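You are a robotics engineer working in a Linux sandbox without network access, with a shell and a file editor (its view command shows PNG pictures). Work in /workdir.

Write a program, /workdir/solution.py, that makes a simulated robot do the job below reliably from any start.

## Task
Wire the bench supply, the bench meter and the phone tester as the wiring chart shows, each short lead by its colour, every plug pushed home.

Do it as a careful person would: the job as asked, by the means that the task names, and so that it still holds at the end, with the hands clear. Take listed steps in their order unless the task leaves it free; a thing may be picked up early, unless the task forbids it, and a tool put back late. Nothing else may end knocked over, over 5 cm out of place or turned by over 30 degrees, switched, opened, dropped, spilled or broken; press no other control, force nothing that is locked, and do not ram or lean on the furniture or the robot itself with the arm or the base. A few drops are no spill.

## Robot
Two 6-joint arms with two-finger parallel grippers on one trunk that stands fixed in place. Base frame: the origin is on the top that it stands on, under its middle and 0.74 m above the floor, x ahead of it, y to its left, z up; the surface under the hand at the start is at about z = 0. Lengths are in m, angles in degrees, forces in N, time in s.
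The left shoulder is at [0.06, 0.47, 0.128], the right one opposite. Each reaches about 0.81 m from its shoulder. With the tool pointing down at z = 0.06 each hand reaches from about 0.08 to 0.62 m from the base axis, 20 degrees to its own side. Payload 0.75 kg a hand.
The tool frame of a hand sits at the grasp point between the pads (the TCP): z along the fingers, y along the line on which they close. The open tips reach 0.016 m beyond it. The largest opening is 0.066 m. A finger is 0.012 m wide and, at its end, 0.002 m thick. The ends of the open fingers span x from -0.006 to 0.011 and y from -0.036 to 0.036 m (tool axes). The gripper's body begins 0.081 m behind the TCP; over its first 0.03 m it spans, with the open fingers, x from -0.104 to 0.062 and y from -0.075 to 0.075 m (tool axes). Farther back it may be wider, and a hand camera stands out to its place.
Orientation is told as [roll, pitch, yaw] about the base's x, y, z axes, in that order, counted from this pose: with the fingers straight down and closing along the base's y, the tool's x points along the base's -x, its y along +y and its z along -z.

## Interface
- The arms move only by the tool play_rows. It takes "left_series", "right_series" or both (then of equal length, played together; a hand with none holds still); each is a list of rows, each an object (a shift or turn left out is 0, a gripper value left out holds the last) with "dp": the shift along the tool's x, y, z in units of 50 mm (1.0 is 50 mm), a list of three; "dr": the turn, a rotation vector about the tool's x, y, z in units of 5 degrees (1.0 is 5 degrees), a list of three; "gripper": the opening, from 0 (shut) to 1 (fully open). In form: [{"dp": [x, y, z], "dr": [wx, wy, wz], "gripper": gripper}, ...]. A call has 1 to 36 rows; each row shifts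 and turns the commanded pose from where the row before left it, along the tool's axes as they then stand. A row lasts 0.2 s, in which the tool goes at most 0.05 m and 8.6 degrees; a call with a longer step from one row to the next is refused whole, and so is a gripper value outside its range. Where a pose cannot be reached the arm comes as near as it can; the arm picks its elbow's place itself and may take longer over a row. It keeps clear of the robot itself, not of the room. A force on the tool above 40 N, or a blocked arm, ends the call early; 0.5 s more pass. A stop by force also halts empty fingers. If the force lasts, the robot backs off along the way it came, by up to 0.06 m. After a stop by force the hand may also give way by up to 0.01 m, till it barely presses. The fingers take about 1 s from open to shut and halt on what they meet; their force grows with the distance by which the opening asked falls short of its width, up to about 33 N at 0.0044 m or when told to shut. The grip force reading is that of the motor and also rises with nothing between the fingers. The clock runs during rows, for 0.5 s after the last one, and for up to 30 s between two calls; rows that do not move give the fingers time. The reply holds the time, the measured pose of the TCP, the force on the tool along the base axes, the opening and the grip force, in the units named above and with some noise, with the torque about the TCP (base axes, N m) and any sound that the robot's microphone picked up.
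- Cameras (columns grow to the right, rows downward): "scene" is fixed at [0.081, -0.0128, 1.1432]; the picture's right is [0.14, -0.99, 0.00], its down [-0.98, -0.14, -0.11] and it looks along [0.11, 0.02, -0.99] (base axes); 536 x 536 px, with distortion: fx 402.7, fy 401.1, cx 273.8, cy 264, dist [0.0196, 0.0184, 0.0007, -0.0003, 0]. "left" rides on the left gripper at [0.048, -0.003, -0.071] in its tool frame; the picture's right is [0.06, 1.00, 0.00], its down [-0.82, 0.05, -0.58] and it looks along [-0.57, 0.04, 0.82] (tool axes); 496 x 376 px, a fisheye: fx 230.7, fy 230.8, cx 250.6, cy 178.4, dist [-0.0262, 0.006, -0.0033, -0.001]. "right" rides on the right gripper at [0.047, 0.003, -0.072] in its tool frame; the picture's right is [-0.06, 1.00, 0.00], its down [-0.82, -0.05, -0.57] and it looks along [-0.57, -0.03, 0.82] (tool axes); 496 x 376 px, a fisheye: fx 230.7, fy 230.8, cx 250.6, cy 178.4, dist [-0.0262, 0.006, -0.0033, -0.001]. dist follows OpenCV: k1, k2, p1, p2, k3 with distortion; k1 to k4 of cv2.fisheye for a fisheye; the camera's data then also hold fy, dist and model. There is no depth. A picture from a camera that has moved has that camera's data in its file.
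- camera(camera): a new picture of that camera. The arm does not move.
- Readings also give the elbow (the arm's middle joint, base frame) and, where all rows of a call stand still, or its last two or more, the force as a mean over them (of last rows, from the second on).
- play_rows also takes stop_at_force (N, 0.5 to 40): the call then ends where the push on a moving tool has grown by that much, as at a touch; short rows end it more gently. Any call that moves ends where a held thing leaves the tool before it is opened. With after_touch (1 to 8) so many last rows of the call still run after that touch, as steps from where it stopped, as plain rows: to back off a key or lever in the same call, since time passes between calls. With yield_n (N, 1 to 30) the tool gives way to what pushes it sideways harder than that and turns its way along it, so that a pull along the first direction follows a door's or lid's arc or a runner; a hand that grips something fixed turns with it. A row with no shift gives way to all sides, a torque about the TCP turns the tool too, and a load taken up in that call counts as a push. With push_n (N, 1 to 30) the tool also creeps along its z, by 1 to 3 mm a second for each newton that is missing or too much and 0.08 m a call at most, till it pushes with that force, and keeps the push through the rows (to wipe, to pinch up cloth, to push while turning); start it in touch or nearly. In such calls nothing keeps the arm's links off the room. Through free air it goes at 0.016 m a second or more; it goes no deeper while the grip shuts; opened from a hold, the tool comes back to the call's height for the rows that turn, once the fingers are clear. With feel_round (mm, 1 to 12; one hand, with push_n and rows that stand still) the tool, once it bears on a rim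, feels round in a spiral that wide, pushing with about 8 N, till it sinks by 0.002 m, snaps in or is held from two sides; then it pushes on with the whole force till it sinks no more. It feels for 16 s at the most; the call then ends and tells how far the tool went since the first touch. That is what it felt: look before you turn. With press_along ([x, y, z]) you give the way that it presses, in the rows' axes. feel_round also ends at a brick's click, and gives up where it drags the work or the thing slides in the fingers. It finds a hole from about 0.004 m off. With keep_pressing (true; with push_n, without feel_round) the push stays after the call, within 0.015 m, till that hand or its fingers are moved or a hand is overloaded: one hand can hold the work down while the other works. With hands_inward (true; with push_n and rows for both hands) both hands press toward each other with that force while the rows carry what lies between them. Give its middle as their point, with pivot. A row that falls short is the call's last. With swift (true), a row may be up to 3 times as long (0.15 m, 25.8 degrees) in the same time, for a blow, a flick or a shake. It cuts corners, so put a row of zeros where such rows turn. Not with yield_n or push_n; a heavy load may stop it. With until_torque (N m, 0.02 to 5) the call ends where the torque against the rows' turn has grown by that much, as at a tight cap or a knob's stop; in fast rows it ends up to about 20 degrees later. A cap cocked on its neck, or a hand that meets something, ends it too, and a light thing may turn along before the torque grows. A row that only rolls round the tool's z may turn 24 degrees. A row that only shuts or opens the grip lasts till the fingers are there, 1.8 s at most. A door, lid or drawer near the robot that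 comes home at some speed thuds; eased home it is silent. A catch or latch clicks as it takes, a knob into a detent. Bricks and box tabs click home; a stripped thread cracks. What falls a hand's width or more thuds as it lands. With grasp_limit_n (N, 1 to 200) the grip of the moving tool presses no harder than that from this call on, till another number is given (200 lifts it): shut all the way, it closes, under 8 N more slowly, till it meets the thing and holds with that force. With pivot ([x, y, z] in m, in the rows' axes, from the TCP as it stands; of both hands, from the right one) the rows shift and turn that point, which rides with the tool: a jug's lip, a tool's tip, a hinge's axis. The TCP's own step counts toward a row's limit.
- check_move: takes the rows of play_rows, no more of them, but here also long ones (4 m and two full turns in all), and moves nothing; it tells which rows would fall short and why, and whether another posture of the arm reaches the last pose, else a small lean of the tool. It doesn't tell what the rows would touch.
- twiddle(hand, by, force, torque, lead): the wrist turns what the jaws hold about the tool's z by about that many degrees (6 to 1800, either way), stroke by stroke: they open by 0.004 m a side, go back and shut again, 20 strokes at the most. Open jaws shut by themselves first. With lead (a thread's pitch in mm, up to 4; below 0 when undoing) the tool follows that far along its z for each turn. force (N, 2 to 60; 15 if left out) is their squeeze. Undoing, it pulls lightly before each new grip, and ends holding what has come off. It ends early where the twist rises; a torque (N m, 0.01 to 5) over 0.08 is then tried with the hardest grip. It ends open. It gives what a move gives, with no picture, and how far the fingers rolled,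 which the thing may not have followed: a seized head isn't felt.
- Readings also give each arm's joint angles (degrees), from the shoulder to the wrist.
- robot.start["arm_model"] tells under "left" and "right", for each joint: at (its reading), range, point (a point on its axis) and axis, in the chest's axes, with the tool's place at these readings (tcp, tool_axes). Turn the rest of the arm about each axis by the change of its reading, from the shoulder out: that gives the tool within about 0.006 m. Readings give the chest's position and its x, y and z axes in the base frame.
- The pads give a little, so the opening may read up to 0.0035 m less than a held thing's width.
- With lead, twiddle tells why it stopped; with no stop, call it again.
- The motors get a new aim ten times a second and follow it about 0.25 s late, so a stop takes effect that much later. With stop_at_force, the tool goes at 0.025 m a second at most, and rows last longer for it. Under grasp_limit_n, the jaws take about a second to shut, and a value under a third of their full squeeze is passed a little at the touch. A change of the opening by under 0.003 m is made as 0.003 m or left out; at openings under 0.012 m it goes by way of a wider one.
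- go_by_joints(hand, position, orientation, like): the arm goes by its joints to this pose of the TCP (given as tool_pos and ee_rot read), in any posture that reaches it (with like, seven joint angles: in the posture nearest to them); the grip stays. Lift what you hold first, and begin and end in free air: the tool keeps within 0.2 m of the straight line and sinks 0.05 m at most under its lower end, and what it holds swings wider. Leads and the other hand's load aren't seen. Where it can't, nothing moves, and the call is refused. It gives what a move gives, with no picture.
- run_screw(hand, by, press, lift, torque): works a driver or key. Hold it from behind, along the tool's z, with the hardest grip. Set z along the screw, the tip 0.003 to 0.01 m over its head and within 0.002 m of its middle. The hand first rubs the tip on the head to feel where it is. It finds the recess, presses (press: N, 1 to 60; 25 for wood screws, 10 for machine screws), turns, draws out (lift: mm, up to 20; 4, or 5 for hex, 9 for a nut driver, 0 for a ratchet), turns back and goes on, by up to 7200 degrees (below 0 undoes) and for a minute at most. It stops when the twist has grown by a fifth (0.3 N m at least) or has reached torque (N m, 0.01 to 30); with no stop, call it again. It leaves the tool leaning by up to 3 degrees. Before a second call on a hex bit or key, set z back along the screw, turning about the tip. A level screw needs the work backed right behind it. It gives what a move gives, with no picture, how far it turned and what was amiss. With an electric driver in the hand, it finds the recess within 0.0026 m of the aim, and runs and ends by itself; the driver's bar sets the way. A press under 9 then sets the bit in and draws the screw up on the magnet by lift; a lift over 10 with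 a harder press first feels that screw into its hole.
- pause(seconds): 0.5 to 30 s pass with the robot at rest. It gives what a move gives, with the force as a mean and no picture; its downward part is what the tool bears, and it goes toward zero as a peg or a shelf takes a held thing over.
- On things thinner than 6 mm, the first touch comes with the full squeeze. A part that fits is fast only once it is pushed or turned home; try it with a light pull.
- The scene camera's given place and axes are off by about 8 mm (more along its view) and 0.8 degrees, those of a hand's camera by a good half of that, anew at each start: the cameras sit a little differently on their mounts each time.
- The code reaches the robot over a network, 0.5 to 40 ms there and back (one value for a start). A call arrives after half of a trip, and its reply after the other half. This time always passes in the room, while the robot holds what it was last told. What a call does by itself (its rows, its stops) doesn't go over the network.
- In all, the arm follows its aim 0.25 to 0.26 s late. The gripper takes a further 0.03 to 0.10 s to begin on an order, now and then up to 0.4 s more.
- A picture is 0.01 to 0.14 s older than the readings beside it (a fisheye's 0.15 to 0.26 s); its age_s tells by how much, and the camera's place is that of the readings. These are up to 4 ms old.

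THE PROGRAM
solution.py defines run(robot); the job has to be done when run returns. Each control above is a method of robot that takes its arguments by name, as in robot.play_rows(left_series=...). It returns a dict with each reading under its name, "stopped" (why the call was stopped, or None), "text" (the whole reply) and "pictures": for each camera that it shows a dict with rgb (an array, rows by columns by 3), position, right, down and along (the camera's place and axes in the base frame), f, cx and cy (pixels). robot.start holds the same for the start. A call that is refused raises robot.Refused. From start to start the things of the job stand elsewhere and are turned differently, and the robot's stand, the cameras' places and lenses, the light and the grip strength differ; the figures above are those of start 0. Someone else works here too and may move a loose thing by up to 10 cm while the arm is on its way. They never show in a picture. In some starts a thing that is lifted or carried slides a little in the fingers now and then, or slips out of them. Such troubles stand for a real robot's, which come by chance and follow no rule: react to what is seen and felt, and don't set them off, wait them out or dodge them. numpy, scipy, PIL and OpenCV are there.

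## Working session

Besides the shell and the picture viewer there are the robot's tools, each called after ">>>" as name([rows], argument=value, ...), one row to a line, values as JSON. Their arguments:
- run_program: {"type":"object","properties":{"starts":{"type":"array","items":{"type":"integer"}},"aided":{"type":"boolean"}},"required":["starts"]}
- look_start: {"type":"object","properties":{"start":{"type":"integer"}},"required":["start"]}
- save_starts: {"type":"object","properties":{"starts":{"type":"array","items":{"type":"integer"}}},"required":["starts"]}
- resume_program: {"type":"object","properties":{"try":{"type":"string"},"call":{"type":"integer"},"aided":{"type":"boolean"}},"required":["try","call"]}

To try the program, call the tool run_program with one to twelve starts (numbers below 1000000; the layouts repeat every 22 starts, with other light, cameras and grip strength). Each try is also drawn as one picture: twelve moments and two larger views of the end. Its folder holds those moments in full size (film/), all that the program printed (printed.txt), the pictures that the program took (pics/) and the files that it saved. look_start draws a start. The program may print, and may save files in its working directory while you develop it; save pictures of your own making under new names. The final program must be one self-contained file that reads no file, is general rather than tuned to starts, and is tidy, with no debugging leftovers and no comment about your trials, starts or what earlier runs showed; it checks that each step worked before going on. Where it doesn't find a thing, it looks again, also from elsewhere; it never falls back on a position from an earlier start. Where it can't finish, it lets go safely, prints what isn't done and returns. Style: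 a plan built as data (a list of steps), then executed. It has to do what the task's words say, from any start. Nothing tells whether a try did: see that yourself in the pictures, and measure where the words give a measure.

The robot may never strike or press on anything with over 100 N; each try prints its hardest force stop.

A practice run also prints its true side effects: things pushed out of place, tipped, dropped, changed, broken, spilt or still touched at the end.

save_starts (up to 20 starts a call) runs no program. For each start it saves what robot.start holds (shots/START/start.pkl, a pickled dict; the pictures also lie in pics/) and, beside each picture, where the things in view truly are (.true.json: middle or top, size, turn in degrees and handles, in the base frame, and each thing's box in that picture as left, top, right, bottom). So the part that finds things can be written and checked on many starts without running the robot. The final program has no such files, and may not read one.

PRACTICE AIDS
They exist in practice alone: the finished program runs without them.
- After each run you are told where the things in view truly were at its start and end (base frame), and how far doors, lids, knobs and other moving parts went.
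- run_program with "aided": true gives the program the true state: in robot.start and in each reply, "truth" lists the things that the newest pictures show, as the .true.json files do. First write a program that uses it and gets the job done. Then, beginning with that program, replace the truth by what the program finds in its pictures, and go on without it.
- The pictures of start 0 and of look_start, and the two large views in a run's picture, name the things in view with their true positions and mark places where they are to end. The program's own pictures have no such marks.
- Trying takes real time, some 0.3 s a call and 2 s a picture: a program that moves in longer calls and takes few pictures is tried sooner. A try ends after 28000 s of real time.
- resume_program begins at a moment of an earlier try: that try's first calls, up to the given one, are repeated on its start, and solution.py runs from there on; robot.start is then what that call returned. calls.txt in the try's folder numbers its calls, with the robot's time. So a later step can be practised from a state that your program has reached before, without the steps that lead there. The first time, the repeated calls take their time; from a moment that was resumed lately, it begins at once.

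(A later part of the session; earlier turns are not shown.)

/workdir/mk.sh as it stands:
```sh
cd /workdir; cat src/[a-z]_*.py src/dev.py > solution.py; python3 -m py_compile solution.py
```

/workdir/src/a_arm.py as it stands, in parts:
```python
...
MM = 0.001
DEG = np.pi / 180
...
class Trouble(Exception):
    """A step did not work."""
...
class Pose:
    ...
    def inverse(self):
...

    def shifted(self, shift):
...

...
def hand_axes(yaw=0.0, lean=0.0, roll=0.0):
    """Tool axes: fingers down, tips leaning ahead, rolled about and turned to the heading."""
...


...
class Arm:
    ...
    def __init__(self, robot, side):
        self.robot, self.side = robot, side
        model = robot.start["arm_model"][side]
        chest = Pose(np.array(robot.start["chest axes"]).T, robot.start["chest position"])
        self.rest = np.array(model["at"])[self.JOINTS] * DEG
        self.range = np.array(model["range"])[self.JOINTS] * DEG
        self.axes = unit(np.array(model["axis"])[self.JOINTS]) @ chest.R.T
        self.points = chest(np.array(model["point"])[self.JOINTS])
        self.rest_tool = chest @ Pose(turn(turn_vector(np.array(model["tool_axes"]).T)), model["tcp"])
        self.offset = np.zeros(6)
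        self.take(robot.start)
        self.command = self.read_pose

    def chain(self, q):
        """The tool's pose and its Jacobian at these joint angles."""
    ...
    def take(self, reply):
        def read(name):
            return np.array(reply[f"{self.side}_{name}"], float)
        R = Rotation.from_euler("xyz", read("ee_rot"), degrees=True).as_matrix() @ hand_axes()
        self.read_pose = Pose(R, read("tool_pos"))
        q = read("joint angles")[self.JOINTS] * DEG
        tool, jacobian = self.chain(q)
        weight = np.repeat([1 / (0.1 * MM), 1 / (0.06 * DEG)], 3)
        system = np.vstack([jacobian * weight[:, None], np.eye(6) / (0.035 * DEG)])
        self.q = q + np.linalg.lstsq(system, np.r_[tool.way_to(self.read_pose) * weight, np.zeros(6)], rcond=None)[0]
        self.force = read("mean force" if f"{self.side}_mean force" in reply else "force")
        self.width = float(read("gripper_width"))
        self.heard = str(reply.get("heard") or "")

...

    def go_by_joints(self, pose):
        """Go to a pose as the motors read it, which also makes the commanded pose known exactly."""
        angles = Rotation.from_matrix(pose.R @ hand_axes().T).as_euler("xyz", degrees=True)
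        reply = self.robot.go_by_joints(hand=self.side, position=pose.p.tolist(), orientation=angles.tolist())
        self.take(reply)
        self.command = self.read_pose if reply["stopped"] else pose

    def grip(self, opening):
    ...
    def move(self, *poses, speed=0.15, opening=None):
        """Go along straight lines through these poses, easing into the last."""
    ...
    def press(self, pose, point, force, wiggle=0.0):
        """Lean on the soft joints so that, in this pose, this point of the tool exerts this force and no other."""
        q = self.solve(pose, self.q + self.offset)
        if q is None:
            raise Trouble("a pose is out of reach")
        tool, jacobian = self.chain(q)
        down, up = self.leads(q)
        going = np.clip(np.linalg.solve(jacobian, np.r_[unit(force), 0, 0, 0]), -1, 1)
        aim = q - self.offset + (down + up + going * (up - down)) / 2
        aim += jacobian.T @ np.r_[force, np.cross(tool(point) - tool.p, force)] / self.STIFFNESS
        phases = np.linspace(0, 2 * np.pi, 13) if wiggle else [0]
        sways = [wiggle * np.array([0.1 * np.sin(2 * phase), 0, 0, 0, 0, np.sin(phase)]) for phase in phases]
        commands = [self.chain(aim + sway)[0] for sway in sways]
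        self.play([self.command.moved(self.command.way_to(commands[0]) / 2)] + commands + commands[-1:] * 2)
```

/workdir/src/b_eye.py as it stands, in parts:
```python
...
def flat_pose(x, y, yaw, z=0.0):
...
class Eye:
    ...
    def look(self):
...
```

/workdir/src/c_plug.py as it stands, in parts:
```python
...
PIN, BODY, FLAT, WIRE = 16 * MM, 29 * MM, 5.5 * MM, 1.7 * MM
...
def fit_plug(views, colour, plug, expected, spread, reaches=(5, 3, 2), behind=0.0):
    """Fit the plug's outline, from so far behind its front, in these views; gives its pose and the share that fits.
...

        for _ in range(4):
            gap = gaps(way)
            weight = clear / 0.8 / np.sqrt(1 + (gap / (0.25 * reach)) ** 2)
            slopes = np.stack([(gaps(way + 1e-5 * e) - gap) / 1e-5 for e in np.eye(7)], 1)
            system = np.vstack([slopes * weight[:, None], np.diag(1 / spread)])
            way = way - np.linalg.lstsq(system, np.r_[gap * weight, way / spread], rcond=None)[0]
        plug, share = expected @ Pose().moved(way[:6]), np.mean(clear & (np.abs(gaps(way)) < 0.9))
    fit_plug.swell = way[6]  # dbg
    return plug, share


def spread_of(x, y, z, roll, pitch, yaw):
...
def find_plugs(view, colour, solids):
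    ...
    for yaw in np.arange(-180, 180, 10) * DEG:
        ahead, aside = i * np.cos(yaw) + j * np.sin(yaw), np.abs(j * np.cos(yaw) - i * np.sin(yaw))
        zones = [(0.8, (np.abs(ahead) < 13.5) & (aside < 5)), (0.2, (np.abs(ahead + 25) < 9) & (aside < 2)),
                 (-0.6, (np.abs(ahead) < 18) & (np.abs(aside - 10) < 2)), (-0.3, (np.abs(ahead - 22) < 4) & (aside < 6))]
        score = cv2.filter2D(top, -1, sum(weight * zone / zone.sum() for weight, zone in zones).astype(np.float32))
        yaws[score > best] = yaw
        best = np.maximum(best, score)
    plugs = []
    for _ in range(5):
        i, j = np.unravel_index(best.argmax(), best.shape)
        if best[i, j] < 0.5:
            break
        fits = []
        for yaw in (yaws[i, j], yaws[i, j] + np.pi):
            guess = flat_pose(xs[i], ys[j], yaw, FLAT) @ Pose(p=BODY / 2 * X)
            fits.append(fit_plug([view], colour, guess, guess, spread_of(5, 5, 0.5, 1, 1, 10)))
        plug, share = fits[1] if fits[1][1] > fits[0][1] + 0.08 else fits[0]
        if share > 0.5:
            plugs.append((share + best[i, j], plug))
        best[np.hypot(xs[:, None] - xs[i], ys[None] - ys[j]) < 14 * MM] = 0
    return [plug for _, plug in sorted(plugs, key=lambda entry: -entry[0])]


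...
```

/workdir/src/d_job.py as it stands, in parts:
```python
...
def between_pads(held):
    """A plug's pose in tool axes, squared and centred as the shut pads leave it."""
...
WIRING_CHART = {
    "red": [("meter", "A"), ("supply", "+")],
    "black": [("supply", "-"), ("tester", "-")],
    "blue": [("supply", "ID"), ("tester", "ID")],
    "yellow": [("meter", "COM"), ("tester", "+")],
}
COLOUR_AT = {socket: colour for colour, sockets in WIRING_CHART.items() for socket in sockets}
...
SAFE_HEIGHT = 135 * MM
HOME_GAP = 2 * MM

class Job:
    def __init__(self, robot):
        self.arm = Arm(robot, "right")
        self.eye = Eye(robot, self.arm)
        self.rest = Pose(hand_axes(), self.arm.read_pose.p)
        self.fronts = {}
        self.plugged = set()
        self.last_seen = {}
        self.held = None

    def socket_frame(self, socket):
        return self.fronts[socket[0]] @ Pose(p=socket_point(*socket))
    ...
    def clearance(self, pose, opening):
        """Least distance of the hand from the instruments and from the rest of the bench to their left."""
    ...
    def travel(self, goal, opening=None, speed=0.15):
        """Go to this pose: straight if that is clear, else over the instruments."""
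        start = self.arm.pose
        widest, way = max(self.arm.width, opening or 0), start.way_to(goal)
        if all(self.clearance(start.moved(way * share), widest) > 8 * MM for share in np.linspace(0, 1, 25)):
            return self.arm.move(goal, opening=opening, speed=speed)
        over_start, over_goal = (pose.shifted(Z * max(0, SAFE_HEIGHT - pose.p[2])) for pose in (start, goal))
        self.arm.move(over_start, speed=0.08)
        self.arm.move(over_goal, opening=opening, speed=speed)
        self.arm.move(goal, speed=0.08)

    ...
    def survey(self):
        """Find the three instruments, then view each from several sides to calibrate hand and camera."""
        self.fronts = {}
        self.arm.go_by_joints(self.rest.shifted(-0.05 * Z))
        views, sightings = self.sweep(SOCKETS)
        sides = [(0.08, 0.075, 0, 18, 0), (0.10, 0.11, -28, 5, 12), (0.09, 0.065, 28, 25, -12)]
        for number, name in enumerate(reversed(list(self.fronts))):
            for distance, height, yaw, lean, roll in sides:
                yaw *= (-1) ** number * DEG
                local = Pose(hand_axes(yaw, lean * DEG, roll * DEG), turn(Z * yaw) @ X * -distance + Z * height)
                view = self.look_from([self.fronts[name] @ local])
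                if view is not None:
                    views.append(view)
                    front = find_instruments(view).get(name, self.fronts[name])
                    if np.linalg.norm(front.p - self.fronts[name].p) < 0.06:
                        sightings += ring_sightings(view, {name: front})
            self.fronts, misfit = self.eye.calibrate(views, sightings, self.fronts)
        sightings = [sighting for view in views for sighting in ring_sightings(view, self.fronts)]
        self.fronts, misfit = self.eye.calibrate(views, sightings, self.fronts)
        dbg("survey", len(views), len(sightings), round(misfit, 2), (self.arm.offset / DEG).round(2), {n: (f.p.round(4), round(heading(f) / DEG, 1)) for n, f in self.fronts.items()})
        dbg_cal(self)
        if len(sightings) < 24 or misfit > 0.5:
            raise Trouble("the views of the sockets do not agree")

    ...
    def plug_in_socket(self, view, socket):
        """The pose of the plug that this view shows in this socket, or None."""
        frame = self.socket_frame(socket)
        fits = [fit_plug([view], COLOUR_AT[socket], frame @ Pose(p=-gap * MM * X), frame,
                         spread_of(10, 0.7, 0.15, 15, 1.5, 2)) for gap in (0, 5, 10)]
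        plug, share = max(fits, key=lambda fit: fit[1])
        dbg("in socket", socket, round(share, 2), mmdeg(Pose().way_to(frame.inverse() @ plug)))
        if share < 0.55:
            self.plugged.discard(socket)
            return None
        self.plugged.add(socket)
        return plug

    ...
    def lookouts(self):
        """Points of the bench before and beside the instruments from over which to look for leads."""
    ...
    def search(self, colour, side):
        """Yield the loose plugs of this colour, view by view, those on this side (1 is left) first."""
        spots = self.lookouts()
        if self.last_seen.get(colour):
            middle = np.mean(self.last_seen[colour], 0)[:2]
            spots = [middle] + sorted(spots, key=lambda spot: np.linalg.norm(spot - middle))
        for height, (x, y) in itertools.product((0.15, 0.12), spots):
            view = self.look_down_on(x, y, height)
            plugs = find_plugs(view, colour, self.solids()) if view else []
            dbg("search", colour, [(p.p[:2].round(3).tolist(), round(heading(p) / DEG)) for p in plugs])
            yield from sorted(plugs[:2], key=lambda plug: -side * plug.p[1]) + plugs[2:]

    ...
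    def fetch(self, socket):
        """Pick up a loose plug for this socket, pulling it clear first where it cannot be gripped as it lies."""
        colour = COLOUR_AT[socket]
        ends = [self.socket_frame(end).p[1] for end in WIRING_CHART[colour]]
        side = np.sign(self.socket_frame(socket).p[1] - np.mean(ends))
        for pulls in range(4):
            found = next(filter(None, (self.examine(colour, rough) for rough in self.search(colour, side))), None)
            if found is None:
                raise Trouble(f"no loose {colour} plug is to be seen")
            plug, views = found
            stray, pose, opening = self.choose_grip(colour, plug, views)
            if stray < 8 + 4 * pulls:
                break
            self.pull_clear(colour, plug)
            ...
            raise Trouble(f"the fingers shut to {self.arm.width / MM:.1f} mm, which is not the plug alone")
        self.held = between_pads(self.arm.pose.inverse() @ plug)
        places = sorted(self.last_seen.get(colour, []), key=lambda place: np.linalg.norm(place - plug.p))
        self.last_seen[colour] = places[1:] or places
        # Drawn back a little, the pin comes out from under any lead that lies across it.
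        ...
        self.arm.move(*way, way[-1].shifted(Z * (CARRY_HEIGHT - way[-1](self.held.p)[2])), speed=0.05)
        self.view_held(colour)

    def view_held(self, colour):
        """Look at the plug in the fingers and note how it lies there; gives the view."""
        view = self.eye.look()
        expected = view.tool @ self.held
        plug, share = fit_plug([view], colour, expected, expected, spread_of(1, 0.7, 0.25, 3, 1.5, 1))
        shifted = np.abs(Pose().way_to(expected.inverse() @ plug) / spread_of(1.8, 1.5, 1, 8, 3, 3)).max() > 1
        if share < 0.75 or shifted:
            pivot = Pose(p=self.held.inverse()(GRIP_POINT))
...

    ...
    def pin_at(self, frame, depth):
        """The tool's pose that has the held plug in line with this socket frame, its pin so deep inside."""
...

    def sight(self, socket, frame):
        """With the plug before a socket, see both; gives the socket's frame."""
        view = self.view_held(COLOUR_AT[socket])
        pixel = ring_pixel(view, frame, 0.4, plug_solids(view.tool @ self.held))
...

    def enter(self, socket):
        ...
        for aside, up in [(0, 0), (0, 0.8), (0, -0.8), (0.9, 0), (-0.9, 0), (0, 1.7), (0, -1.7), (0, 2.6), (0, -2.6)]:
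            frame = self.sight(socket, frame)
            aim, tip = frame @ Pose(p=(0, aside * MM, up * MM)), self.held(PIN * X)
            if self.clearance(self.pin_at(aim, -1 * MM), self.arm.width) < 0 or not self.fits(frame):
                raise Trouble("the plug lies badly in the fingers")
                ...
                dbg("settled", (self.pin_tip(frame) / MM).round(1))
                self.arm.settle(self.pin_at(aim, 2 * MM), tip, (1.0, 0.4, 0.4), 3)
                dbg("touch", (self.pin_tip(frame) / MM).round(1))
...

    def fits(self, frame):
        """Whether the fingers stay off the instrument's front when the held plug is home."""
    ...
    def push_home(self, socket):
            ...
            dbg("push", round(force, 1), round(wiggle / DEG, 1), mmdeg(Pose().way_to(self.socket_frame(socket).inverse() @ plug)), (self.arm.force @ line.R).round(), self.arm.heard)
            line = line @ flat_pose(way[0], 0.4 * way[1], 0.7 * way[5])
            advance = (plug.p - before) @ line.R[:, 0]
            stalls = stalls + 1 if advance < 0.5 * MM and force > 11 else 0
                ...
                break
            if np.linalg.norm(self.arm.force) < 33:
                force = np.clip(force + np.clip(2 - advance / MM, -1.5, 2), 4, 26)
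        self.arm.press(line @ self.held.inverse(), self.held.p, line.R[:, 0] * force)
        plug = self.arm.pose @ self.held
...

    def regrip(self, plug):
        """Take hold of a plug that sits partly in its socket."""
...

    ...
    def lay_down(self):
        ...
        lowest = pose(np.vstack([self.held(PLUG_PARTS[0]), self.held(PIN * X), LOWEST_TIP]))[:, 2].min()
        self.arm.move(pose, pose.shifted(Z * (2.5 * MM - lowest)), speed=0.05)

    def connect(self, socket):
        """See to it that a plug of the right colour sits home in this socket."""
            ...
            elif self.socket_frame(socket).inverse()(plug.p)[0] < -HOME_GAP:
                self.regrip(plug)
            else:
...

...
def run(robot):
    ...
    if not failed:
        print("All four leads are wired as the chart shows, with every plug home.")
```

```bash
cd /workdir && grep -v ' push \| settled \| touch \| try \| front \| ring \| grasp ' runs/011_start2/out.txt | cut -c1-170 | head -110
```

```text
0 == finding the instruments, and so all wiring
37 survey 12 42 0.17 [0. 0.01 0.11 0.89 0.47 -5.06] {'tester': (([0.3819, -0.3034, 0.]), (-1.7)), 'supply': (([0.4021, -0.1681, 0.]), (0.2)), 'meter': (([0.3961, -0.033 ,
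37 == finding the leads
46 leads {'red': [[0.314, -0.196], [0.307, -0.308]], 'black': [[0.341, -0.275], [0.34, -0.387]], 'blue': [[0.327, -0.04], [0.329, -0.152]], 'yellow': [[0.344, 0.014], [0.
46 == red plug home in meter A
49 in socket ('meter', 'A') 0.16 [2.2 0.1 0. -4.6 -0.1 -0.3]
52 search red [([0.314, -0.197], -4), ([0.307, -0.309], -4), ([0.277, -0.195], 179), ([0.27, -0.306], 173), ([0.32, -0.197], -4)]
58 examine red 2 1.0 [313.7 -196.2 5.9 2.9 -0.2 -3.6] ('err', ([-3.8, 1.4, -0.1]), 0, 0)
58 grips [0. 1. 1. 1. 1. 1. 1. 2. 1. 2. 2. 2. 2. 2. 2. 3.]
66 held 0.93 False [-0.2 0.2 0.3 3. 0.4 0.1] ('err', ([-3.6, 1.8, 0.1]), 0, 0)
69 held 0.93 False [-0.1 -0. 0.1 0.9 0.2 -0.1] ('err', ([-4.7, 2.1, 0.4]), 0, -1)
99 in socket ('meter', 'A') 0.95 [-0.6 -0.1 0. -10.9 0.2 0.3]
99 == red plug home in supply +
102 in socket ('supply', '+') 0.19 [2.5 -0. 0. -3.7 -0.1 -0.1]
105 search red [([0.29, -0.308], -66), ([0.288, -0.304], -66)]
111 examine red 2 0.97 [289.6 -307.7 6.5 5.7 -2.9 -66.5] ('err', ([-2.6, 1. , 0.7]), 1, 0)
111 grips [0. 1. 1. 1. 1. 1. 1. 2. 1. 2. 2. 2. 2. 3. 3. 3.]
121 held 0.88 False [-0.7 0.2 0. 2.5 1.4 -0.2] ('err', ([-3.7, 2.6, 0.6]), 0, -1)
124 held 0.92 False [-0.2 -0. 0.1 1.3 0.4 -0.3] ('err', ([-4.6, 2.3, 0.7]), 0, -1)
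151 in socket ('supply', '+') 0.84 [-0.5 0.2 0. -2.2 -0.2 0.4]
151 == black plug home in supply -
154 in socket ('supply', '-') 0.19 [2.7 -0.2 0. -10.8 -0.1 0.4]
157 search black [([0.342, -0.275], -3), ([0.34, -0.387], -1), ([0.341, -0.387], -1), ([0.305, -0.274], 178)]
163 examine black 2 0.95 [341.2 -275.5 6. -1.4 0. -3.2] ('err', ([-3.2, 2.1, -0.]), 0, 0)
163 grips [0. 1. 1. 1. 1. 1. 1. 2. 1. 2. 2. 2. 2. 2. 2. 3.]
174 held 0.67 False [0.1 -0. 0.1 0.6 0.6 -0.5] ('err', ([-3.6, 1.8, 0.1]), -1, -1)
177 held 0.65 False [-0.1 0.1 0.1 0.9 0.2 0.2] ('err', ([-4.4, 1.8, -0.]), 0, -1)
204 in socket ('supply', '-') 0.66 [-0.4 0.1 0. 4.2 -0.2 -0.7]
204 == black plug home in tester -
207 in socket ('tester', '-') 0.19 [2.3 -0.1 0. 5.3 -0.1 0.4]
210 search black [([0.339, -0.392], -35), ([0.335, -0.389], -35)]
216 examine black 2 0.88 [338.8 -391.9 5.6 0.6 -0.2 -35.] ('err', ([-2.8, 1.1, -0.4]), 0, 0)
216 grips [0. 1. 1. 1. 1. 1. 1. 2. 1. 2. 2. 2. 2. 2. 2. 3.]
225 held 0.66 False [-0.1 0.1 0.2 2.1 -0. -0.2] ('err', ([-2.6, 1.8, 0.3]), 0, 0)
228 held 0.67 False [-0.2 -0.1 0.2 1.2 0. -0.2] ('err', ([-3.1, 1.4, -0.4]), 0, 0)
262 in socket ('tester', '-') 0.59 [1.9 0.2 0. 5.5 -0.7 -0.7]
262 == blue plug home in tester ID
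265 in socket ('tester', 'ID') 0.22 [2.8 0.5 -0. 0.3 -0.1 0.]
268 search blue [([0.327, -0.039], 2), ([0.33, -0.152], 1), ([0.293, -0.153], -179), ([0.29, -0.04], 180)]
274 examine blue 2 0.97 [329.2 -151.6 5.8 3.9 -1.2 1.4] ('err', ([-3.3, 2.1, -0.4]), 0, 1)
274 grips [0. 1. 1. 1. 1. 1. 1. 2. 1. 2. 2. 2. 2. 2. 3. 3.]
287 held 0.94 False [-0.7 0.2 0.1 2.1 1.6 -0.] ('err', ([-4.5, 1.2, 0.8]), 0, 0)
290 held 0.93 False [-0.1 -0. 0.2 1.6 0.3 -0.1] ('err', ([-3.8, 2.1, 0.9]), 0, 0)
314 in socket ('tester', 'ID') 0.94 [-0.6 -0.3 0. -0.1 -0.5 -1.8]
314 == blue plug home in supply ID
317 in socket ('supply', 'ID') 0.16 [2.5 0.2 0. 0.8 -0.1 0.]
320 search blue [([0.315, -0.048], 66), ([0.313, -0.054], 66)]
326 examine blue 2 1.0 [314.8 -48.5 5.9 5.9 2.8 66.5] ('err', ([-4.3, 1.8, -0.3]), 1, 1)
326 grips [0. 1. 1. 1. 1. 2. 2. 2. 1. 2. 2. 2. 2. 3. 3. 4.]
335 held 0.92 False [-0.5 0.2 0.2 3.2 1.1 -0.] ('err', ([-4.6, 1. , -0.2]), 1, -1)
338 held 0.93 False [-0.3 0. 0.2 0.7 0.3 0.1] ('err', ([-3.8, 2.5, 0.4]), 0, 0)
363 in socket ('supply', 'ID') 0.83 [-0.6 -0.2 0. 5.7 -0.5 -1.3]
363 == yellow plug home in tester +
366 in socket ('tester', '+') 0.0 [0. 0. 0. 0. 0. 0.]
369 search yellow [([0.315, 0.122], 16), ([0.344, 0.013], 15)]
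375 examine yellow 2 0.97 [343.9 13.7 5.9 6.2 0.3 15.3] ('err', ([-4.2, 1.9, -0.2]), 0, 1)
375 grips [0. 1. 1. 1. 1. 1. 1. 2. 1. 2. 2. 2. 2. 2. 2. 3.]
384 held 0.92 False [-0.4 0.2 0.1 2.7 1. -0.1] ('err', ([-4.4, 2. , 0.2]), 0, -1)
387 held 0.96 False [-0.1 0. 0.2 1. 0.1 0.] ('err', ([-3.2, 1.8, 0.2]), 0, 0)
413 in socket ('tester', '+') 1.0 [-0.6 0.2 0. -4.8 0.2 -1.6]
413 == yellow plug home in meter COM
416 in socket ('meter', 'COM') 0.0 [0. 0. 0. 0. 0. 0.]
419 search yellow [([0.297, 0.026], 71)]
425 examine yellow 2 0.95 [296.5 25. 6.1 5.9 4.8 71.4] ('err', ([-4.8, 1.1, 0.2]), 0, 0)
425 grips [1. 1. 1. 2. 2. 2. 2. 3. 1. 2. 2. 3. 2. 3. 3. 3.]
439 held 0.88 False [-0.4 0.3 0.1 2.6 0.9 0.6] ('err', ([-4.9, 1. , 0.6]), 0, -2)
442 held 0.97 False [-0.1 -0. 0.1 0.8 -0. -0.1] ('err', ([-4.8, 2.1, 0.7]), 0, -1)
471 TROUBLE the arm was stopped: stopped in row 4 (right hand): the force on the tool passed its limit at 40 N (the readings are from after the stop); the commanded pose 
474 == yellow plug home in meter COM
477 in socket ('meter', 'COM') 1.0 [-5.8 -0.1 0. 3.4 -0.3 0.1]
513 in socket ('meter', 'COM') 0.98 [-0.1 -0.2 0. 4. -0.1 0.3]
513 == red plug home in meter A
516 in socket ('meter', 'A') 0.78 [0. 0.1 0. -12.5 -0.2 1.]
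516 == yellow plug home in meter COM
519 in socket ('meter', 'COM') 0.98 [-0.1 -0.2 0. 5.6 0.1 0.2]
519 == red plug home in supply +
522 in socket ('supply', '+') 0.95 [-0.3 0.1 0. -5.2 -0.1 0.4]
522 == black plug home in supply -
525 in socket ('supply', '-') 0.73 [-0.4 -0.2 0. -10.7 -0.1 -0.2]
525 == blue plug home in supply ID
528 in socket ('supply', 'ID') 0.86 [0.1 -0.3 0. 0. -0.4 -0.2]
528 == yellow plug home in tester +
531 in socket ('tester', '+') 1.0 [-0.7 0.2 0. -2. 0.3 -0.7]
531 == black plug home in tester -
534 in socket ('tester', '-') 0.62 [1.8 -0.1 0. 0.2 -0.5 -0.6]
534 == blue plug home in tester ID
537 in socket ('tester', 'ID') 0.84 [-0.9 -0.3 0. 0.7 0.1 -0.9]
537 == hand clear
538 END real s 804 cpu 43
```

```bash
cd /workdir && ls runs/011_start2 runs/011_start2/film; sed -n '/^442 held/,/^513 in/p' runs/011_start2/out.txt | cut -c1-330
```

```text
runs/011_start2:
calls.txt
film
film.png
log.pkl
out.txt
pics
printed.txt
solution.py

runs/011_start2/film:
00_0s.png
01_38s.png
02_64s.png
03_103s.png
04_147s.png
05_205s.png
06_256s.png
07_355s.png
08_490s.png
09_636s.png
10_706s.png
11_795s.png
442 held 0.97 False [-0.1 -0. 0.1 0.8 -0. -0.1] ('err', ([-4.8, 2.1, 0.7]), 0, -1)
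442 ring [0.1 -0.3 0.]
449 settled [-2. -0.3 0.1]
452 touch [1.7 0.7 0.7]
453 try 3 [3.1 0.7 0.6]
454 push 5.0 0.0 [-7.9 0.9 0.7 -0.3 0.4 -1.1] [-3. 0. 5.]
455 push 4.0 0.0 [-7.9 0.8 0.5 -0.3 0.2 -1.1] [-13. -17. 2.]
456 push 6.0 0.0 [-7.8 1. 0.5 -0.5 0.3 -1.4] [-16. -19. 2.]
457 push 7.9 0.0 [-7.9 0.9 0.6 -0.6 0.3 -1.4] [-17. -17. 3.]
458 push 9.9 0.0 [-7.8 1. 0.6 -0.5 0.4 -1.8] [-20. -20. 3.]
459 push 11.9 0.0 [-7.7 1. 0.6 -0.5 0.4 -2.1] [-21. -17. 4.]
460 push 13.8 2.0 [-7.1 1.1 0.7 -0.8 0.5 -2.2] [-24. -19. 2.]
461 push 15.2 0.0 [-7. 1.2 0.7 -0.6 0.5 -2.6] [-24. -16. 4.]
462 push 17.1 2.0 [-6.7 1. 0.5 -0.9 0.5 -2.8] [-23. -9. 8.]
463 push 18.7 2.5 [-5.9 0.8 0.5 -0.9 0.5 -3.] [-26. -16. 3.]
464 push 20.0 0.0 [-5.9 0.8 0.6 -0.9 0.5 -3.1] [-29. -17. 6.]
465 push 20.0 2.0 [-5.5 0.7 0.5 -1. 0.6 -3.1] [-26. -10. 6.]
466 push 21.6 2.5 [-4.6 0.2 0.6 -1.1 0.5 -3.1] [-27. -9. 6.]
467 push 22.7 0.0 [-4.5 0.2 0.6 -1.1 0.5 -3.1] [-31. -16. 6.]
468 push 22.7 2.0 [-3.9 0.1 0.5 -1.2 0.5 -3.] [-31. -14. 6.]
469 push 22.7 0.0 [-3.9 0.1 0.5 -1.2 0.5 -3.1] [-31. -16. 6.]
470 push 22.7 2.0 [-3.4 0. 0.5 -1.2 0.5 -2.9] [-28. -12. 5.]
471 TROUBLE the arm was stopped: stopped in row 4 (right hand): the force on the tool passed its limit at 40 N (the readings are from after the stop); the commanded pose is now the measured one
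474 == yellow plug home in meter COM
477 front meter [455.4 -33.8] -2.3 ('true', [0.46, -0.036], -2.0)
477 in socket ('meter', 'COM') 1.0 [-5.8 -0.1 0. 3.4 -0.3 0.1]
490 grasp [0.4 -0.6 0. 2.1 -0.4 0.6]
492 push 5.0 0.0 [-3.3 -2.8 5.2 0.2 0.1 0.2] [-12. -15. -6.]
493 push 4.6 0.0 [-3.4 -2.6 5. 0.1 0.2 0.1] [-16. -18. -4.]
494 push 6.6 0.0 [-2.8 -3.1 5.1 -0. 0.3 -0.1] [-17. -18. -5.]
495 push 8.0 0.0 [-2.7 -3.5 4.9 -0. 0.4 -0.2] [-14. -8. -2.]
496 push 9.9 0.0 [-2.4 -3.7 4.9 0. 0.4 -0.4] [-17. -11. -2.]
497 push 11.6 0.0 [-2.4 -3.7 4.8 0. 0.4 -0.4] [-19. -10. -3.]
498 push 13.5 2.0 [-1.9 -3.7 4.7 0. 0.4 -0.4] [-19. -8. -3.]
499 push 15.1 2.5 [-1.6 -3.7 4.4 -0.1 0.4 -0.1] [-24. -14. -5.]
500 push 16.8 3.0 [-1.2 -3.5 3.8 -0.1 0.3 0.] [-22. -5. -3.]
501 push 18.4 3.5 [-0.2 -3.9 3.6 -0.1 0.3 0.1] [-24. -8. -4.]
502 push 19.4 0.0 [-0.2 -3.8 3.5 -0.1 0.3 0.1] [-22. -2. -0.]
503 push 21.4 2.0 [0.1 -3.8 3.4 -0. 0.3 0.] [-26. -6. -2.]
504 push 23.1 2.5 [0.8 -3.9 2.9 -0.1 0.2 0.6] [-24. -3. -4.]
505 push 24.4 0.0 [0.8 -3.9 3.1 -0.2 0.2 0.6] [-32. -12. -7.]
506 push 24.4 2.0 [5.3 -3.8 3.7 0.2 -0.2 0.9] [-23. -2. -5.] snap
513 front meter [456.9 -35.8] -0.3 ('true', [0.462, -0.038], 0.0)
513 in socket ('meter', 'COM') 0.98 [-0.1 -0.2 0. 4. -0.1 0.3]
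```

View /workdir/start0/pics/000_scene.png

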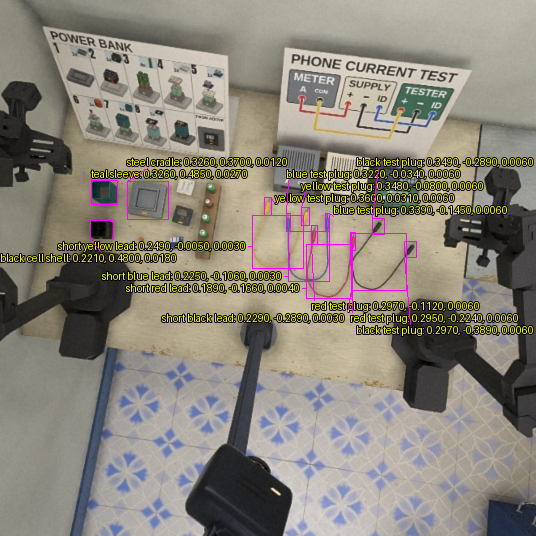

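```bash
cd /workdir && cp -r src src_bak011 && cat > ed.py <<'EOF'
import sys
def sub(f,a,b,n=1):
    p='/workdir/src/'+f; s=open(p).read()
    assert s.count(a)==n,(f,a,s.count(a))
    open(p,'w').write(s.replace(a,b))
EOF
cat > /tmp/e1.py <<'EOF'
import sys; sys.path.insert(0,'/workdir')
from ed import sub
# arm
sub('a_arm.py','''        self.command = self.read_pose

    def chain''','''        self.command, self.in_step = self.read_pose, False

    def chain''')
sub('a_arm.py','''        q = read("joint angles")[self.JOINTS] * DEG
''','''        self.posture = read("joint angles")
        q = self.posture[self.JOINTS] * DEG
''')
sub('a_arm.py','''                self.command = self.read_pose
                raise''','''                self.command, self.in_step = self.read_pose, False
                raise''')
sub('a_arm.py','''    def go_by_joints(self, pose):
        """Go to a pose as the motors read it, which also makes the commanded pose known exactly."""
        angles = Rotation.from_matrix(pose.R @ hand_axes().T).as_euler("xyz", degrees=True)
        reply = self.robot.go_by_joints(hand=self.side, position=pose.p.tolist(), orientation=angles.tolist())
        self.take(reply)
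        self.command = self.read_pose if reply["stopped"] else pose
''','''    def get_in_step(self):
        """At the start and after a stop the commanded pose is known only roughly; a short move by joints sets it."""
        if self.in_step:
            return
        pose = self.read_pose.shifted(Z * 0.02)
        angles = Rotation.from_matrix(pose.R @ hand_axes().T).as_euler("xyz", degrees=True)
        reply = self.robot.go_by_joints(hand=self.side, position=pose.p.tolist(), orientation=angles.tolist(),
                                        like=self.posture.tolist())
        self.take(reply)
        self.in_step = not reply["stopped"]
        self.command = pose if self.in_step else self.read_pose
''')
sub('a_arm.py','[0.1 * np.sin(2 * phase)','[0.15 * np.sin(2 * phase)')
sub('d_job.py','''        self.arm.go_by_joints(self.rest.shifted(-0.05 * Z))
''','')
sub('d_job.py','''        start = self.arm.pose
        widest''','''        self.arm.get_in_step()
        start = self.arm.pose
        widest''')
# plug
sub('c_plug.py','''    fit_plug.swell = way[6]  # dbg
''','')
sub('c_plug.py','''    return [plug for _, plug in sorted(plugs, key=lambda entry: -entry[0])]
''','''    distinct = []
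    for _, plug in sorted(plugs, key=lambda entry: -entry[0]):
        apart = [np.abs(other.inverse()(plug(-BODY / 2 * X)) + BODY * 0.6 * X) for other in distinct]
        if all(along > BODY or aside > 1.6 * FLAT for along, aside, _ in apart):
            distinct.append(plug)
    return distinct
''')
sub('c_plug.py','for _ in range(5):\n        i, j = np.unravel','for _ in range(6):\n        i, j = np.unravel')
# job
sub('d_job.py','HOME_GAP = 2 * MM','HOME_GAP = 2.2 * MM')
sub('d_job.py','''spread_of(10, 0.7, 0.15, 15, 1.5, 2)) for gap in (0, 5, 10)]''','''spread_of(10, 0.7, 0.15, 15, 1.5, 2), (4, 3, 2), 10 * MM) for gap in (0, 3, 6, 9, 12)]''')
sub('d_job.py','''        spots = self.lookouts()
        if self''','''        spots, loose = self.lookouts(), len(set(WIRING_CHART[colour]) - self.plugged)
        if self''')
sub('d_job.py','sorted(plugs[:2], key=lambda plug: -side * plug.p[1]) + plugs[2:]','sorted(plugs[:loose], key=lambda plug: -side * plug.p[1]) + plugs[loose:]')
sub('d_job.py','''        self.held = None

    def socket_frame''','''        self.held = self.held_colour = None

    def socket_frame''')
sub('d_job.py','''        self.held = between_pads(self.arm.pose.inverse() @ plug)
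        places''','''        self.held, self.held_colour = between_pads(self.arm.pose.inverse() @ plug), colour
        places''')
sub('d_job.py','''        self.view_held(colour)

    def view_held(self, colour):
        """Look at the plug in the fingers and note how it lies there; gives the view."""
        view = self.eye.look()
        expected = view.tool @ self.held
        plug, share = fit_plug([view], colour, expected, expected, spread_of(1, 0.7, 0.25, 3, 1.5, 1))
''','''        self.view_held()

    def view_held(self):
        """Look at the plug in the fingers and note how it lies there; gives the view."""
        view, colour = self.eye.look(), self.held_colour
        expected = view.tool @ self.held
        # A black plug's outline does not show where it borders on the black fingers.
        whole = 0.66 if colour == "black" else 0.92
        plug, share = fit_plug([view], colour, expected, expected, spread_of(1, 0.7, 0.08, 1.5, 1, 1))
''')
sub('d_job.py','if share < 0.75 or shifted:','if share < 0.8 * whole or shifted:')
sub('d_job.py','''        if share < 0.55:
            raise Trouble(f"the {colour} plug is not seen''','''        if share < 0.62 * whole or self.arm.width < 9 * MM:
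            raise Trouble(f"the {colour} plug is not seen''')
sub('d_job.py','''    def sight(self, socket, frame):''','''    def sight(self, frame):''')
sub('d_job.py','self.view_held(COLOUR_AT[socket])','self.view_held()')
sub('d_job.py','self.sight(socket, frame)','self.sight(frame)')
sub('d_job.py','if self.clearance(self.pin_at(aim, -1 * MM), self.arm.width) < 0 or not self.fits(frame):','if not self.fits(frame):')
sub('d_job.py','(0, aside * MM, up * MM)','(0, aside * MM, (up + 0.2) * MM)')
sub('d_job.py','tip, (1.0, 0.4, 0.4), 3)','tip, (1.2, 0.4, 0.4), 5)')
sub('d_job.py','''            line = line @ flat_pose(way[0], 0.4 * way[1], 0.7 * way[5])
''','''            line = line @ flat_pose(way[0], 0.4 * way[1], 0.8 * (way[5] - np.clip(way[5], -0.5 * DEG, 0.3 * DEG)))
''')
sub('d_job.py','''            if np.linalg.norm(self.arm.force) < 33:
                force = np.clip(force + np.clip(2 - advance / MM, -1.5, 2), 4, 26)
''','''            spare = 0.5 * (32.5 - np.linalg.norm(self.arm.force))
            force = np.clip(force + np.clip(min(2 - advance / MM, spare), -1.5, 2), 4, 26)
''')
sub('d_job.py','''        self.arm.move(pose, pose.shifted(Z * (2.5 * MM - lowest)), speed=0.05)
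''','''        self.arm.move(pose, pose.shifted(Z * (2.5 * MM - lowest)), speed=0.05)
        self.last_seen.setdefault(self.held_colour, []).append(pose(self.held.p))
''')
sub('d_job.py','''    def regrip(self, plug):''','''    def regrip(self, colour, plug):''')
sub('d_job.py','''        self.held = between_pads(self.arm.pose.inverse() @ plug)

    def let_go''','''        self.held, self.held_colour = between_pads(self.arm.pose.inverse() @ plug), colour

    def let_go''')
sub('d_job.py','self.regrip(plug)','self.regrip(COLOUR_AT[socket], plug)')
EOF
python3 /tmp/e1.py && sh mk.sh && echo ok
cat > sm.py <<'EOF'
# summary of runs: python3 sm.py RUN
import sys,glob,re
for d in sorted(glob.glob(f'/workdir/runs/{int(sys.argv[1]):03d}_start*'),key=lambda d:int(d.split('start')[1])):
    L=[l.rstrip() for l in open(d+'/out.txt')]
    c=lambda s:sum(s in l for l in L)
    print(d.split('/')[-1],L[-1],'| snaps',c(' snap'),'sights',c(' ring '),'pushes',c(' push '),'grasps',c(' grasp '),'pulls',c(' pull '),'searches',c(' search '))
    cur=''
    for l in L:
        if ' == ' in l: cur=l.split('== ')[1].replace(' plug home in','')
        if 'TROUBLE' in l or 'HEARD' in l or 'Traceback' in l: print('   ',cur,':',l[:150 if 'Traceback' not in l else 1500])
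    p=open(d+'/printed.txt').read().strip()
    if 'All four' not in p: print('    PRINTED',p[:400])
EOF
python3 sm.py 11
```

```text
ok
011_start0 641 END real s 935 cpu 46 | snaps 8 sights 13 pushes 91 grasps 10 pulls 0 searches 13
    red meter A : 66 TROUBLE the plug lies badly in the fingers
    yellow meter COM : 532 TROUBLE the plug lies badly in the fingers
011_start2 538 END real s 804 cpu 43 | snaps 8 sights 8 pushes 108 grasps 9 pulls 0 searches 8
    yellow meter COM : 471 TROUBLE the arm was stopped: stopped in row 4 (right hand): the force on the tool passed its limit at 40 N (the readings are from after the stop);
```

>>> run_program(starts=[1,6,7,12,16,17], aided=true)

```text
start 1: the program ran to its end; ended at 1326 s after 980 calls; force stops 0; side effects: none; picture: runs/012_start1/film.png
truly, at the start (base frame, m): short yellow lead middle [0.171, 0.103, 0.003]; yellow test plug middle [0.291, 0.112, 0.006], turned -113.0 degrees; yellow test plug middle [0.247, 0.009, 0.006], turned -113.0 degrees; short blue lead middle [0.209, -0.039, 0.003]; blue test plug middle [0.333, -0.046, 0.006], turned -124.0 degrees; blue test plug middle [0.27, -0.139, 0.006], turned -124.0 degrees; short red lead middle [0.203, -0.214, 0.003]; red test plug middle [0.323, -0.199, 0.006], turned -110.0 degrees; red test plug middle [0.284, -0.304, 0.006], turned -110.0 degrees; short black lead middle [0.215, -0.297, 0.003]; black test plug middle [0.327, -0.254, 0.006], turned -97.0 degrees; black test plug middle [0.314, -0.365, 0.006], turned -97.0 degrees; teal sleeve middle [0.326, 0.485, 0.027], turned -78.0 degrees; power bank leaflet middle [0.575, 0.37, 0.133], turned -90.0 degrees; phone tester middle [0.461, -0.305, 0.047], turned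 -90.0 degrees; steel cradle middle [0.326, 0.37, 0.012], turned -90.0 degrees
truly, at the end (base frame, m): short yellow lead middle [0.298, -0.169, 0.019]; yellow test plug middle [0.395, -0.065, 0.032], turned -88.0 degrees; yellow test plug middle [0.395, -0.271, 0.032], turned -90.0 degrees; short blue lead middle [0.291, -0.275, 0.016]; blue test plug middle [0.395, -0.205, 0.032], turned -90.0 degrees; blue test plug middle [0.395, -0.341, 0.032], turned -90.0 degrees; short red lead middle [0.321, -0.13, 0.024]; red test plug middle [0.395, -0.025, 0.032], turned -89.0 degrees; red test plug middle [0.395, -0.135, 0.032], turned -90.0 degrees; short black lead middle [0.292, -0.239, 0.014]; black test plug middle [0.395, -0.17, 0.032], turned -90.0 degrees; black test plug middle [0.395, -0.306, 0.032], turned -90.0 degrees; teal sleeve middle [0.326, 0.485, 0.027], turned -78.0 degrees; power bank leaflet middle [0.575, 0.37, 0.133], turned -90.0 degrees; phone tester middle [0.462, -0.306, 0.047], turned -90.0 degrees; steel cradle middle [0.326, 0.37, 0.012], turned -90.0 degrees
All four leads are wired as the chart shows, with every plug home.

start 6: the program ran to its end; ended at 2007 s after 1500 calls; force stops 0; side effects: none; picture: runs/012_start6/film.png
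truly, at the start (base frame, m): short yellow lead middle [0.128, -0.011, 0.003]; yellow test plug middle [0.229, 0.054, 0.006], turned -85.0 degrees; yellow test plug middle [0.239, -0.058, 0.006], turned -85.0 degrees; short blue lead middle [0.185, -0.133, 0.003]; blue test plug middle [0.304, -0.123, 0.006], turned -113.0 degrees; blue test plug middle [0.26, -0.232, 0.006], turned -113.0 degrees; short red lead middle [0.174, -0.252, 0.003]; red test plug middle [0.25, -0.16, 0.006], turned -69.0 degrees; red test plug middle [0.299, -0.276, 0.006], turned -77.0 degrees; short black lead middle [0.241, -0.455, 0.003]; black test plug middle [0.318, -0.363, 0.006], turned -67.0 degrees; black test plug middle [0.361, -0.466, 0.006], turned -67.0 degrees; teal sleeve middle [0.326, 0.485, 0.027], turned -78.0 degrees; steel cradle middle [0.326, 0.37, 0.012], turned -90.0 degrees; power bank leaflet middle [0.575, 0.37, 0.133], turned -90.0 degrees; black cell shell middle [0.221, 0.48, 0.018], turned -82.0 degrees
truly, at the end (base frame, m): short yellow lead middle [0.25, -0.213, 0.012]; yellow test plug middle [0.246, -0.047, 0.006], turned -21.0 degrees; yellow test plug middle [0.395, -0.291, 0.032], turned -91.0 degrees; short blue lead middle [0.293, -0.275, 0.015]; blue test plug middle [0.395, -0.201, 0.032], turned -90.0 degrees; blue test plug middle [0.394, -0.361, 0.032], turned -90.0 degrees; short red lead middle [0.32, -0.117, 0.025]; red test plug middle [0.395, -0.008, 0.032], turned -89.0 degrees; red test plug middle [0.395, -0.131, 0.032], turned -90.0 degrees; short black lead middle [0.316, -0.289, 0.02]; black test plug middle [0.395, -0.166, 0.032], turned -90.0 degrees; black test plug middle [0.395, -0.326, 0.032], turned -90.0 degrees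; green cell middle [0.248, 0.19, 0.038], turned -90.0 degrees; green cell middle [0.205, 0.19, 0.038], turned -90.0 degrees; green cell middle [0.291, 0.19, 0.038], turned -90.0 degrees; teal sleeve middle [0.326, 0.485, 0.027], turned -78.0 degrees

start 7: the program ran to its end; ended at 844 s after 568 calls; force stops 0; side effects: none; picture: runs/012_start7/film.png
truly, at the start (base frame, m): short yellow lead middle [0.194, 0.017, 0.003]; yellow test plug middle [0.314, 0.028, 0.006], turned -113.0 degrees; yellow test plug middle [0.271, -0.076, 0.006], turned -113.0 degrees; short blue lead middle [0.183, -0.197, 0.003]; blue test plug middle [0.281, -0.127, 0.006], turned -82.0 degrees; blue test plug middle [0.296, -0.238, 0.006], turned -83.0 degrees; short red lead middle [0.201, -0.26, 0.003]; red test plug middle [0.29, -0.177, 0.006], turned -72.0 degrees; red test plug middle [0.318, -0.286, 0.006], turned -76.0 degrees; short black lead middle [0.312, -0.464, 0.003]; black test plug middle [0.416, -0.402, 0.006], turned -87.0 degrees; black test plug middle [0.422, -0.514, 0.006], turned -87.0 degrees; teal sleeve middle [0.326, 0.485, 0.027], turned -78.0 degrees; black cell shell middle [0.221, 0.48, 0.018], turned -82.0 degrees; steel cradle middle [0.326, 0.37, 0.012], turned -90.0 degrees; phone tester middle [0.46, -0.309, 0.047], turned -88.0 degrees
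truly, at the end (base frame, m): short yellow lead middle [0.3, -0.164, 0.017]; yellow test plug middle [0.395, -0.063, 0.032], turned -90.0 degrees; yellow test plug middle [0.395, -0.273, 0.032], turned -90.0 degrees; short blue lead middle [0.293, -0.265, 0.017]; blue test plug middle [0.395, -0.207, 0.032], turned -90.0 degrees; blue test plug middle [0.395, -0.342, 0.032], turned -90.0 degrees; short red lead middle [0.303, -0.115, 0.016]; red test plug middle [0.396, -0.023, 0.032], turned -90.0 degrees; red test plug middle [0.395, -0.137, 0.032], turned -89.0 degrees; short black lead middle [0.293, -0.252, 0.015]; black test plug middle [0.395, -0.172, 0.032], turned -90.0 degrees; black test plug middle [0.395, -0.308, 0.032], turned -90.0 degrees; teal sleeve middle [0.326, 0.485, 0.027], turned -78.0 degrees; black cell shell middle [0.221, 0.48, 0.018], turned -82.0 degrees; steel cradle middle [0.326, 0.37, 0.012], turned -90.0 degrees; phone tester middle [0.462, -0.308, 0.047], turned -90.0 degrees
All four leads are wired as the chart shows, with every plug home.

start 12: the program ran to its end; ended at 1032 s after 716 calls; force stops 0; side effects: none; picture: runs/012_start12/film.png
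truly, at the start (base frame, m): short yellow lead middle [0.216, 0.027, 0.003]; yellow test plug middle [0.282, 0.128, 0.006], turned -61.0 degrees; yellow test plug middle [0.337, 0.03, 0.006], turned -61.0 degrees; short blue lead middle [0.223, -0.101, 0.003]; blue test plug middle [0.322, -0.033, 0.006], turned -83.0 degrees; blue test plug middle [0.335, -0.145, 0.006], turned -83.0 degrees; short red lead middle [0.203, -0.199, 0.003]; red test plug middle [0.264, -0.095, 0.006], turned -58.0 degrees; red test plug middle [0.323, -0.19, 0.006], turned -58.0 degrees; short black lead middle [0.341, -0.462, 0.003]; black test plug middle [0.445, -0.4, 0.006], turned -86.0 degrees; black test plug middle [0.452, -0.512, 0.006], turned -86.0 degrees; teal sleeve middle [0.326, 0.485, 0.027], turned -78.0 degrees; power bank leaflet middle [0.575, 0.37, 0.133], turned -90.0 degrees; phone tester middle [0.449, -0.31, 0.047], turned -92.0 degrees; steel cradle middle [0.326, 0.37, 0.012], turned -90.0 degrees
truly, at the end (base frame, m): short yellow lead middle [0.302, -0.163, 0.019]; yellow test plug middle [0.395, -0.055, 0.032], turned -90.0 degrees; yellow test plug middle [0.395, -0.277, 0.032], turned -90.0 degrees; short blue lead middle [0.306, -0.232, 0.016]; blue test plug middle [0.395, -0.347, 0.032], turned -91.0 degrees; blue test plug middle [0.352, -0.133, 0.007], turned -47.0 degrees; short red lead middle [0.307, -0.111, 0.017]; red test plug middle [0.395, -0.015, 0.032], turned -90.0 degrees; red test plug middle [0.394, -0.132, 0.032], turned -93.0 degrees; short black lead middle [0.292, -0.249, 0.012]; black test plug middle [0.392, -0.167, 0.032], turned -93.0 degrees; black test plug middle [0.395, -0.312, 0.032], turned -90.0 degrees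; teal sleeve middle [0.326, 0.485, 0.027], turned -78.0 degrees; power bank leaflet middle [0.575, 0.37, 0.133], turned -90.0 degrees; phone tester middle [0.462, -0.312, 0.047], turned -90.0 degrees; steel cradle middle [0.326, 0.37, 0.012], turned -90.0 degrees
Not done: blue plug home in supply ID (the blue lead cannot be gripped where it lies).

start 16: the program ran to its end; ended at 1175 s after 821 calls; force stops 0; side effects: none; picture: runs/012_start16/film.png
truly, at the start (base frame, m): short yellow lead middle [0.153, 0.05, 0.003]; yellow test plug middle [0.253, 0.116, 0.006], turned -84.0 degrees; yellow test plug middle [0.264, 0.004, 0.006], turned -84.0 degrees; short blue lead middle [0.181, -0.084, 0.003]; blue test plug middle [0.299, -0.056, 0.006], turned -104.0 degrees; blue test plug middle [0.271, -0.165, 0.006], turned -104.0 degrees; short red lead middle [0.241, -0.21, 0.003]; red test plug middle [0.357, -0.176, 0.006], turned -102.0 degrees; red test plug middle [0.334, -0.286, 0.006], turned -101.0 degrees; short black lead middle [0.13, -0.232, 0.003]; black test plug middle [0.251, -0.244, 0.006], turned -123.0 degrees; black test plug middle [0.189, -0.337, 0.006], turned -123.0 degrees; teal sleeve middle [0.326, 0.485, 0.027], turned -78.0 degrees; power bank leaflet middle [0.575, 0.37, 0.133], turned -90.0 degrees; phone tester middle [0.461, -0.305, 0.047], turned -90.0 degrees; steel cradle middle [0.326, 0.37, 0.012], turned -90.0 degrees
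truly, at the end (base frame, m): short yellow lead middle [0.253, -0.21, 0.01]; yellow test plug middle [0.248, -0.047, 0.006], turned -14.0 degrees; yellow test plug middle [0.395, -0.27, 0.032], turned -90.0 degrees; short blue lead middle [0.304, -0.241, 0.019]; blue test plug middle [0.395, -0.205, 0.032], turned -91.0 degrees; blue test plug middle [0.395, -0.34, 0.032], turned -90.0 degrees; short red lead middle [0.299, -0.104, 0.018]; red test plug middle [0.395, -0.016, 0.032], turned -90.0 degrees; red test plug middle [0.395, -0.135, 0.032], turned -90.0 degrees; short black lead middle [0.273, -0.259, 0.01]; black test plug middle [0.322, -0.12, 0.007], turned -30.0 degrees; black test plug middle [0.395, -0.305, 0.032], turned -90.0 degrees; teal sleeve middle [0.326, 0.485, 0.027], turned -78.0 degrees; power bank leaflet middle [0.575, 0.37, 0.133], turned -90.0 degrees; phone tester middle [0.462, -0.305, 0.047], turned -90.0 degrees; steel cradle middle [0.326, 0.37, 0.012], turned -90.0 degrees
Not done: black plug home in supply - (not found: supply).
Not done: yellow plug home in meter COM (not found: meter).
Not done: red plug home in meter A (not found: meter).
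Not done: red plug home in supply + (not found: supply).

start 17: the program ran to its end; ended at 2575 s after 1500 calls; force stops 0; side effects: none; picture: runs/012_start17/film.png
truly, at the start (base frame, m): short yellow lead middle [0.147, -0.021, 0.003]; yellow test plug middle [0.253, 0.037, 0.006], turned -89.0 degrees; yellow test plug middle [0.255, -0.075, 0.006], turned -89.0 degrees; short blue lead middle [0.167, -0.14, 0.003]; blue test plug middle [0.29, -0.121, 0.006], turned -108.0 degrees; blue test plug middle [0.247, -0.229, 0.006], turned -107.0 degrees; short red lead middle [0.213, -0.233, 0.003]; red test plug middle [0.312, -0.167, 0.006], turned -86.0 degrees; red test plug middle [0.326, -0.278, 0.006], turned -85.0 degrees; short black lead middle [0.272, -0.503, 0.003]; black test plug middle [0.347, -0.408, 0.006], turned -66.0 degrees; black test plug middle [0.392, -0.511, 0.006], turned -66.0 degrees; teal sleeve middle [0.326, 0.485, 0.027], turned -78.0 degrees; phone tester middle [0.445, -0.309, 0.047], turned -94.0 degrees; power bank leaflet middle [0.575, 0.37, 0.133], turned -90.0 degrees; steel cradle middle [0.326, 0.37, 0.012], turned -90.0 degrees
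truly, at the end (base frame, m): short yellow lead middle [0.147, -0.021, 0.003]; yellow test plug middle [0.253, 0.037, 0.006], turned -89.0 degrees; yellow test plug middle [0.256, -0.075, 0.006], turned -88.0 degrees; short blue lead middle [0.318, -0.337, 0.022]; blue test plug middle [0.382, -0.323, 0.044], turned -121.0 degrees; blue test plug middle [0.332, -0.263, 0.012], turned 31.0 degrees; short red lead middle [0.339, -0.223, 0.028]; red test plug middle [0.374, -0.08, 0.032], turned -42.0 degrees; red test plug middle [0.366, -0.188, 0.032], turned -61.0 degrees; short black lead middle [0.286, -0.291, 0.013]; black test plug middle [0.382, -0.219, 0.032], turned -63.0 degrees; black test plug middle [0.392, -0.325, 0.032], turned -87.0 degrees; bench meter middle [0.433, -0.044, 0.04], turned -42.0 degrees; green cell middle [0.248, 0.19, 0.038], turned -90.0 degrees; green cell middle [0.291, 0.19, 0.038], turned -90.0 degrees; green cell middle [0.205, 0.19, 0.038], turned -90.0 degrees
```

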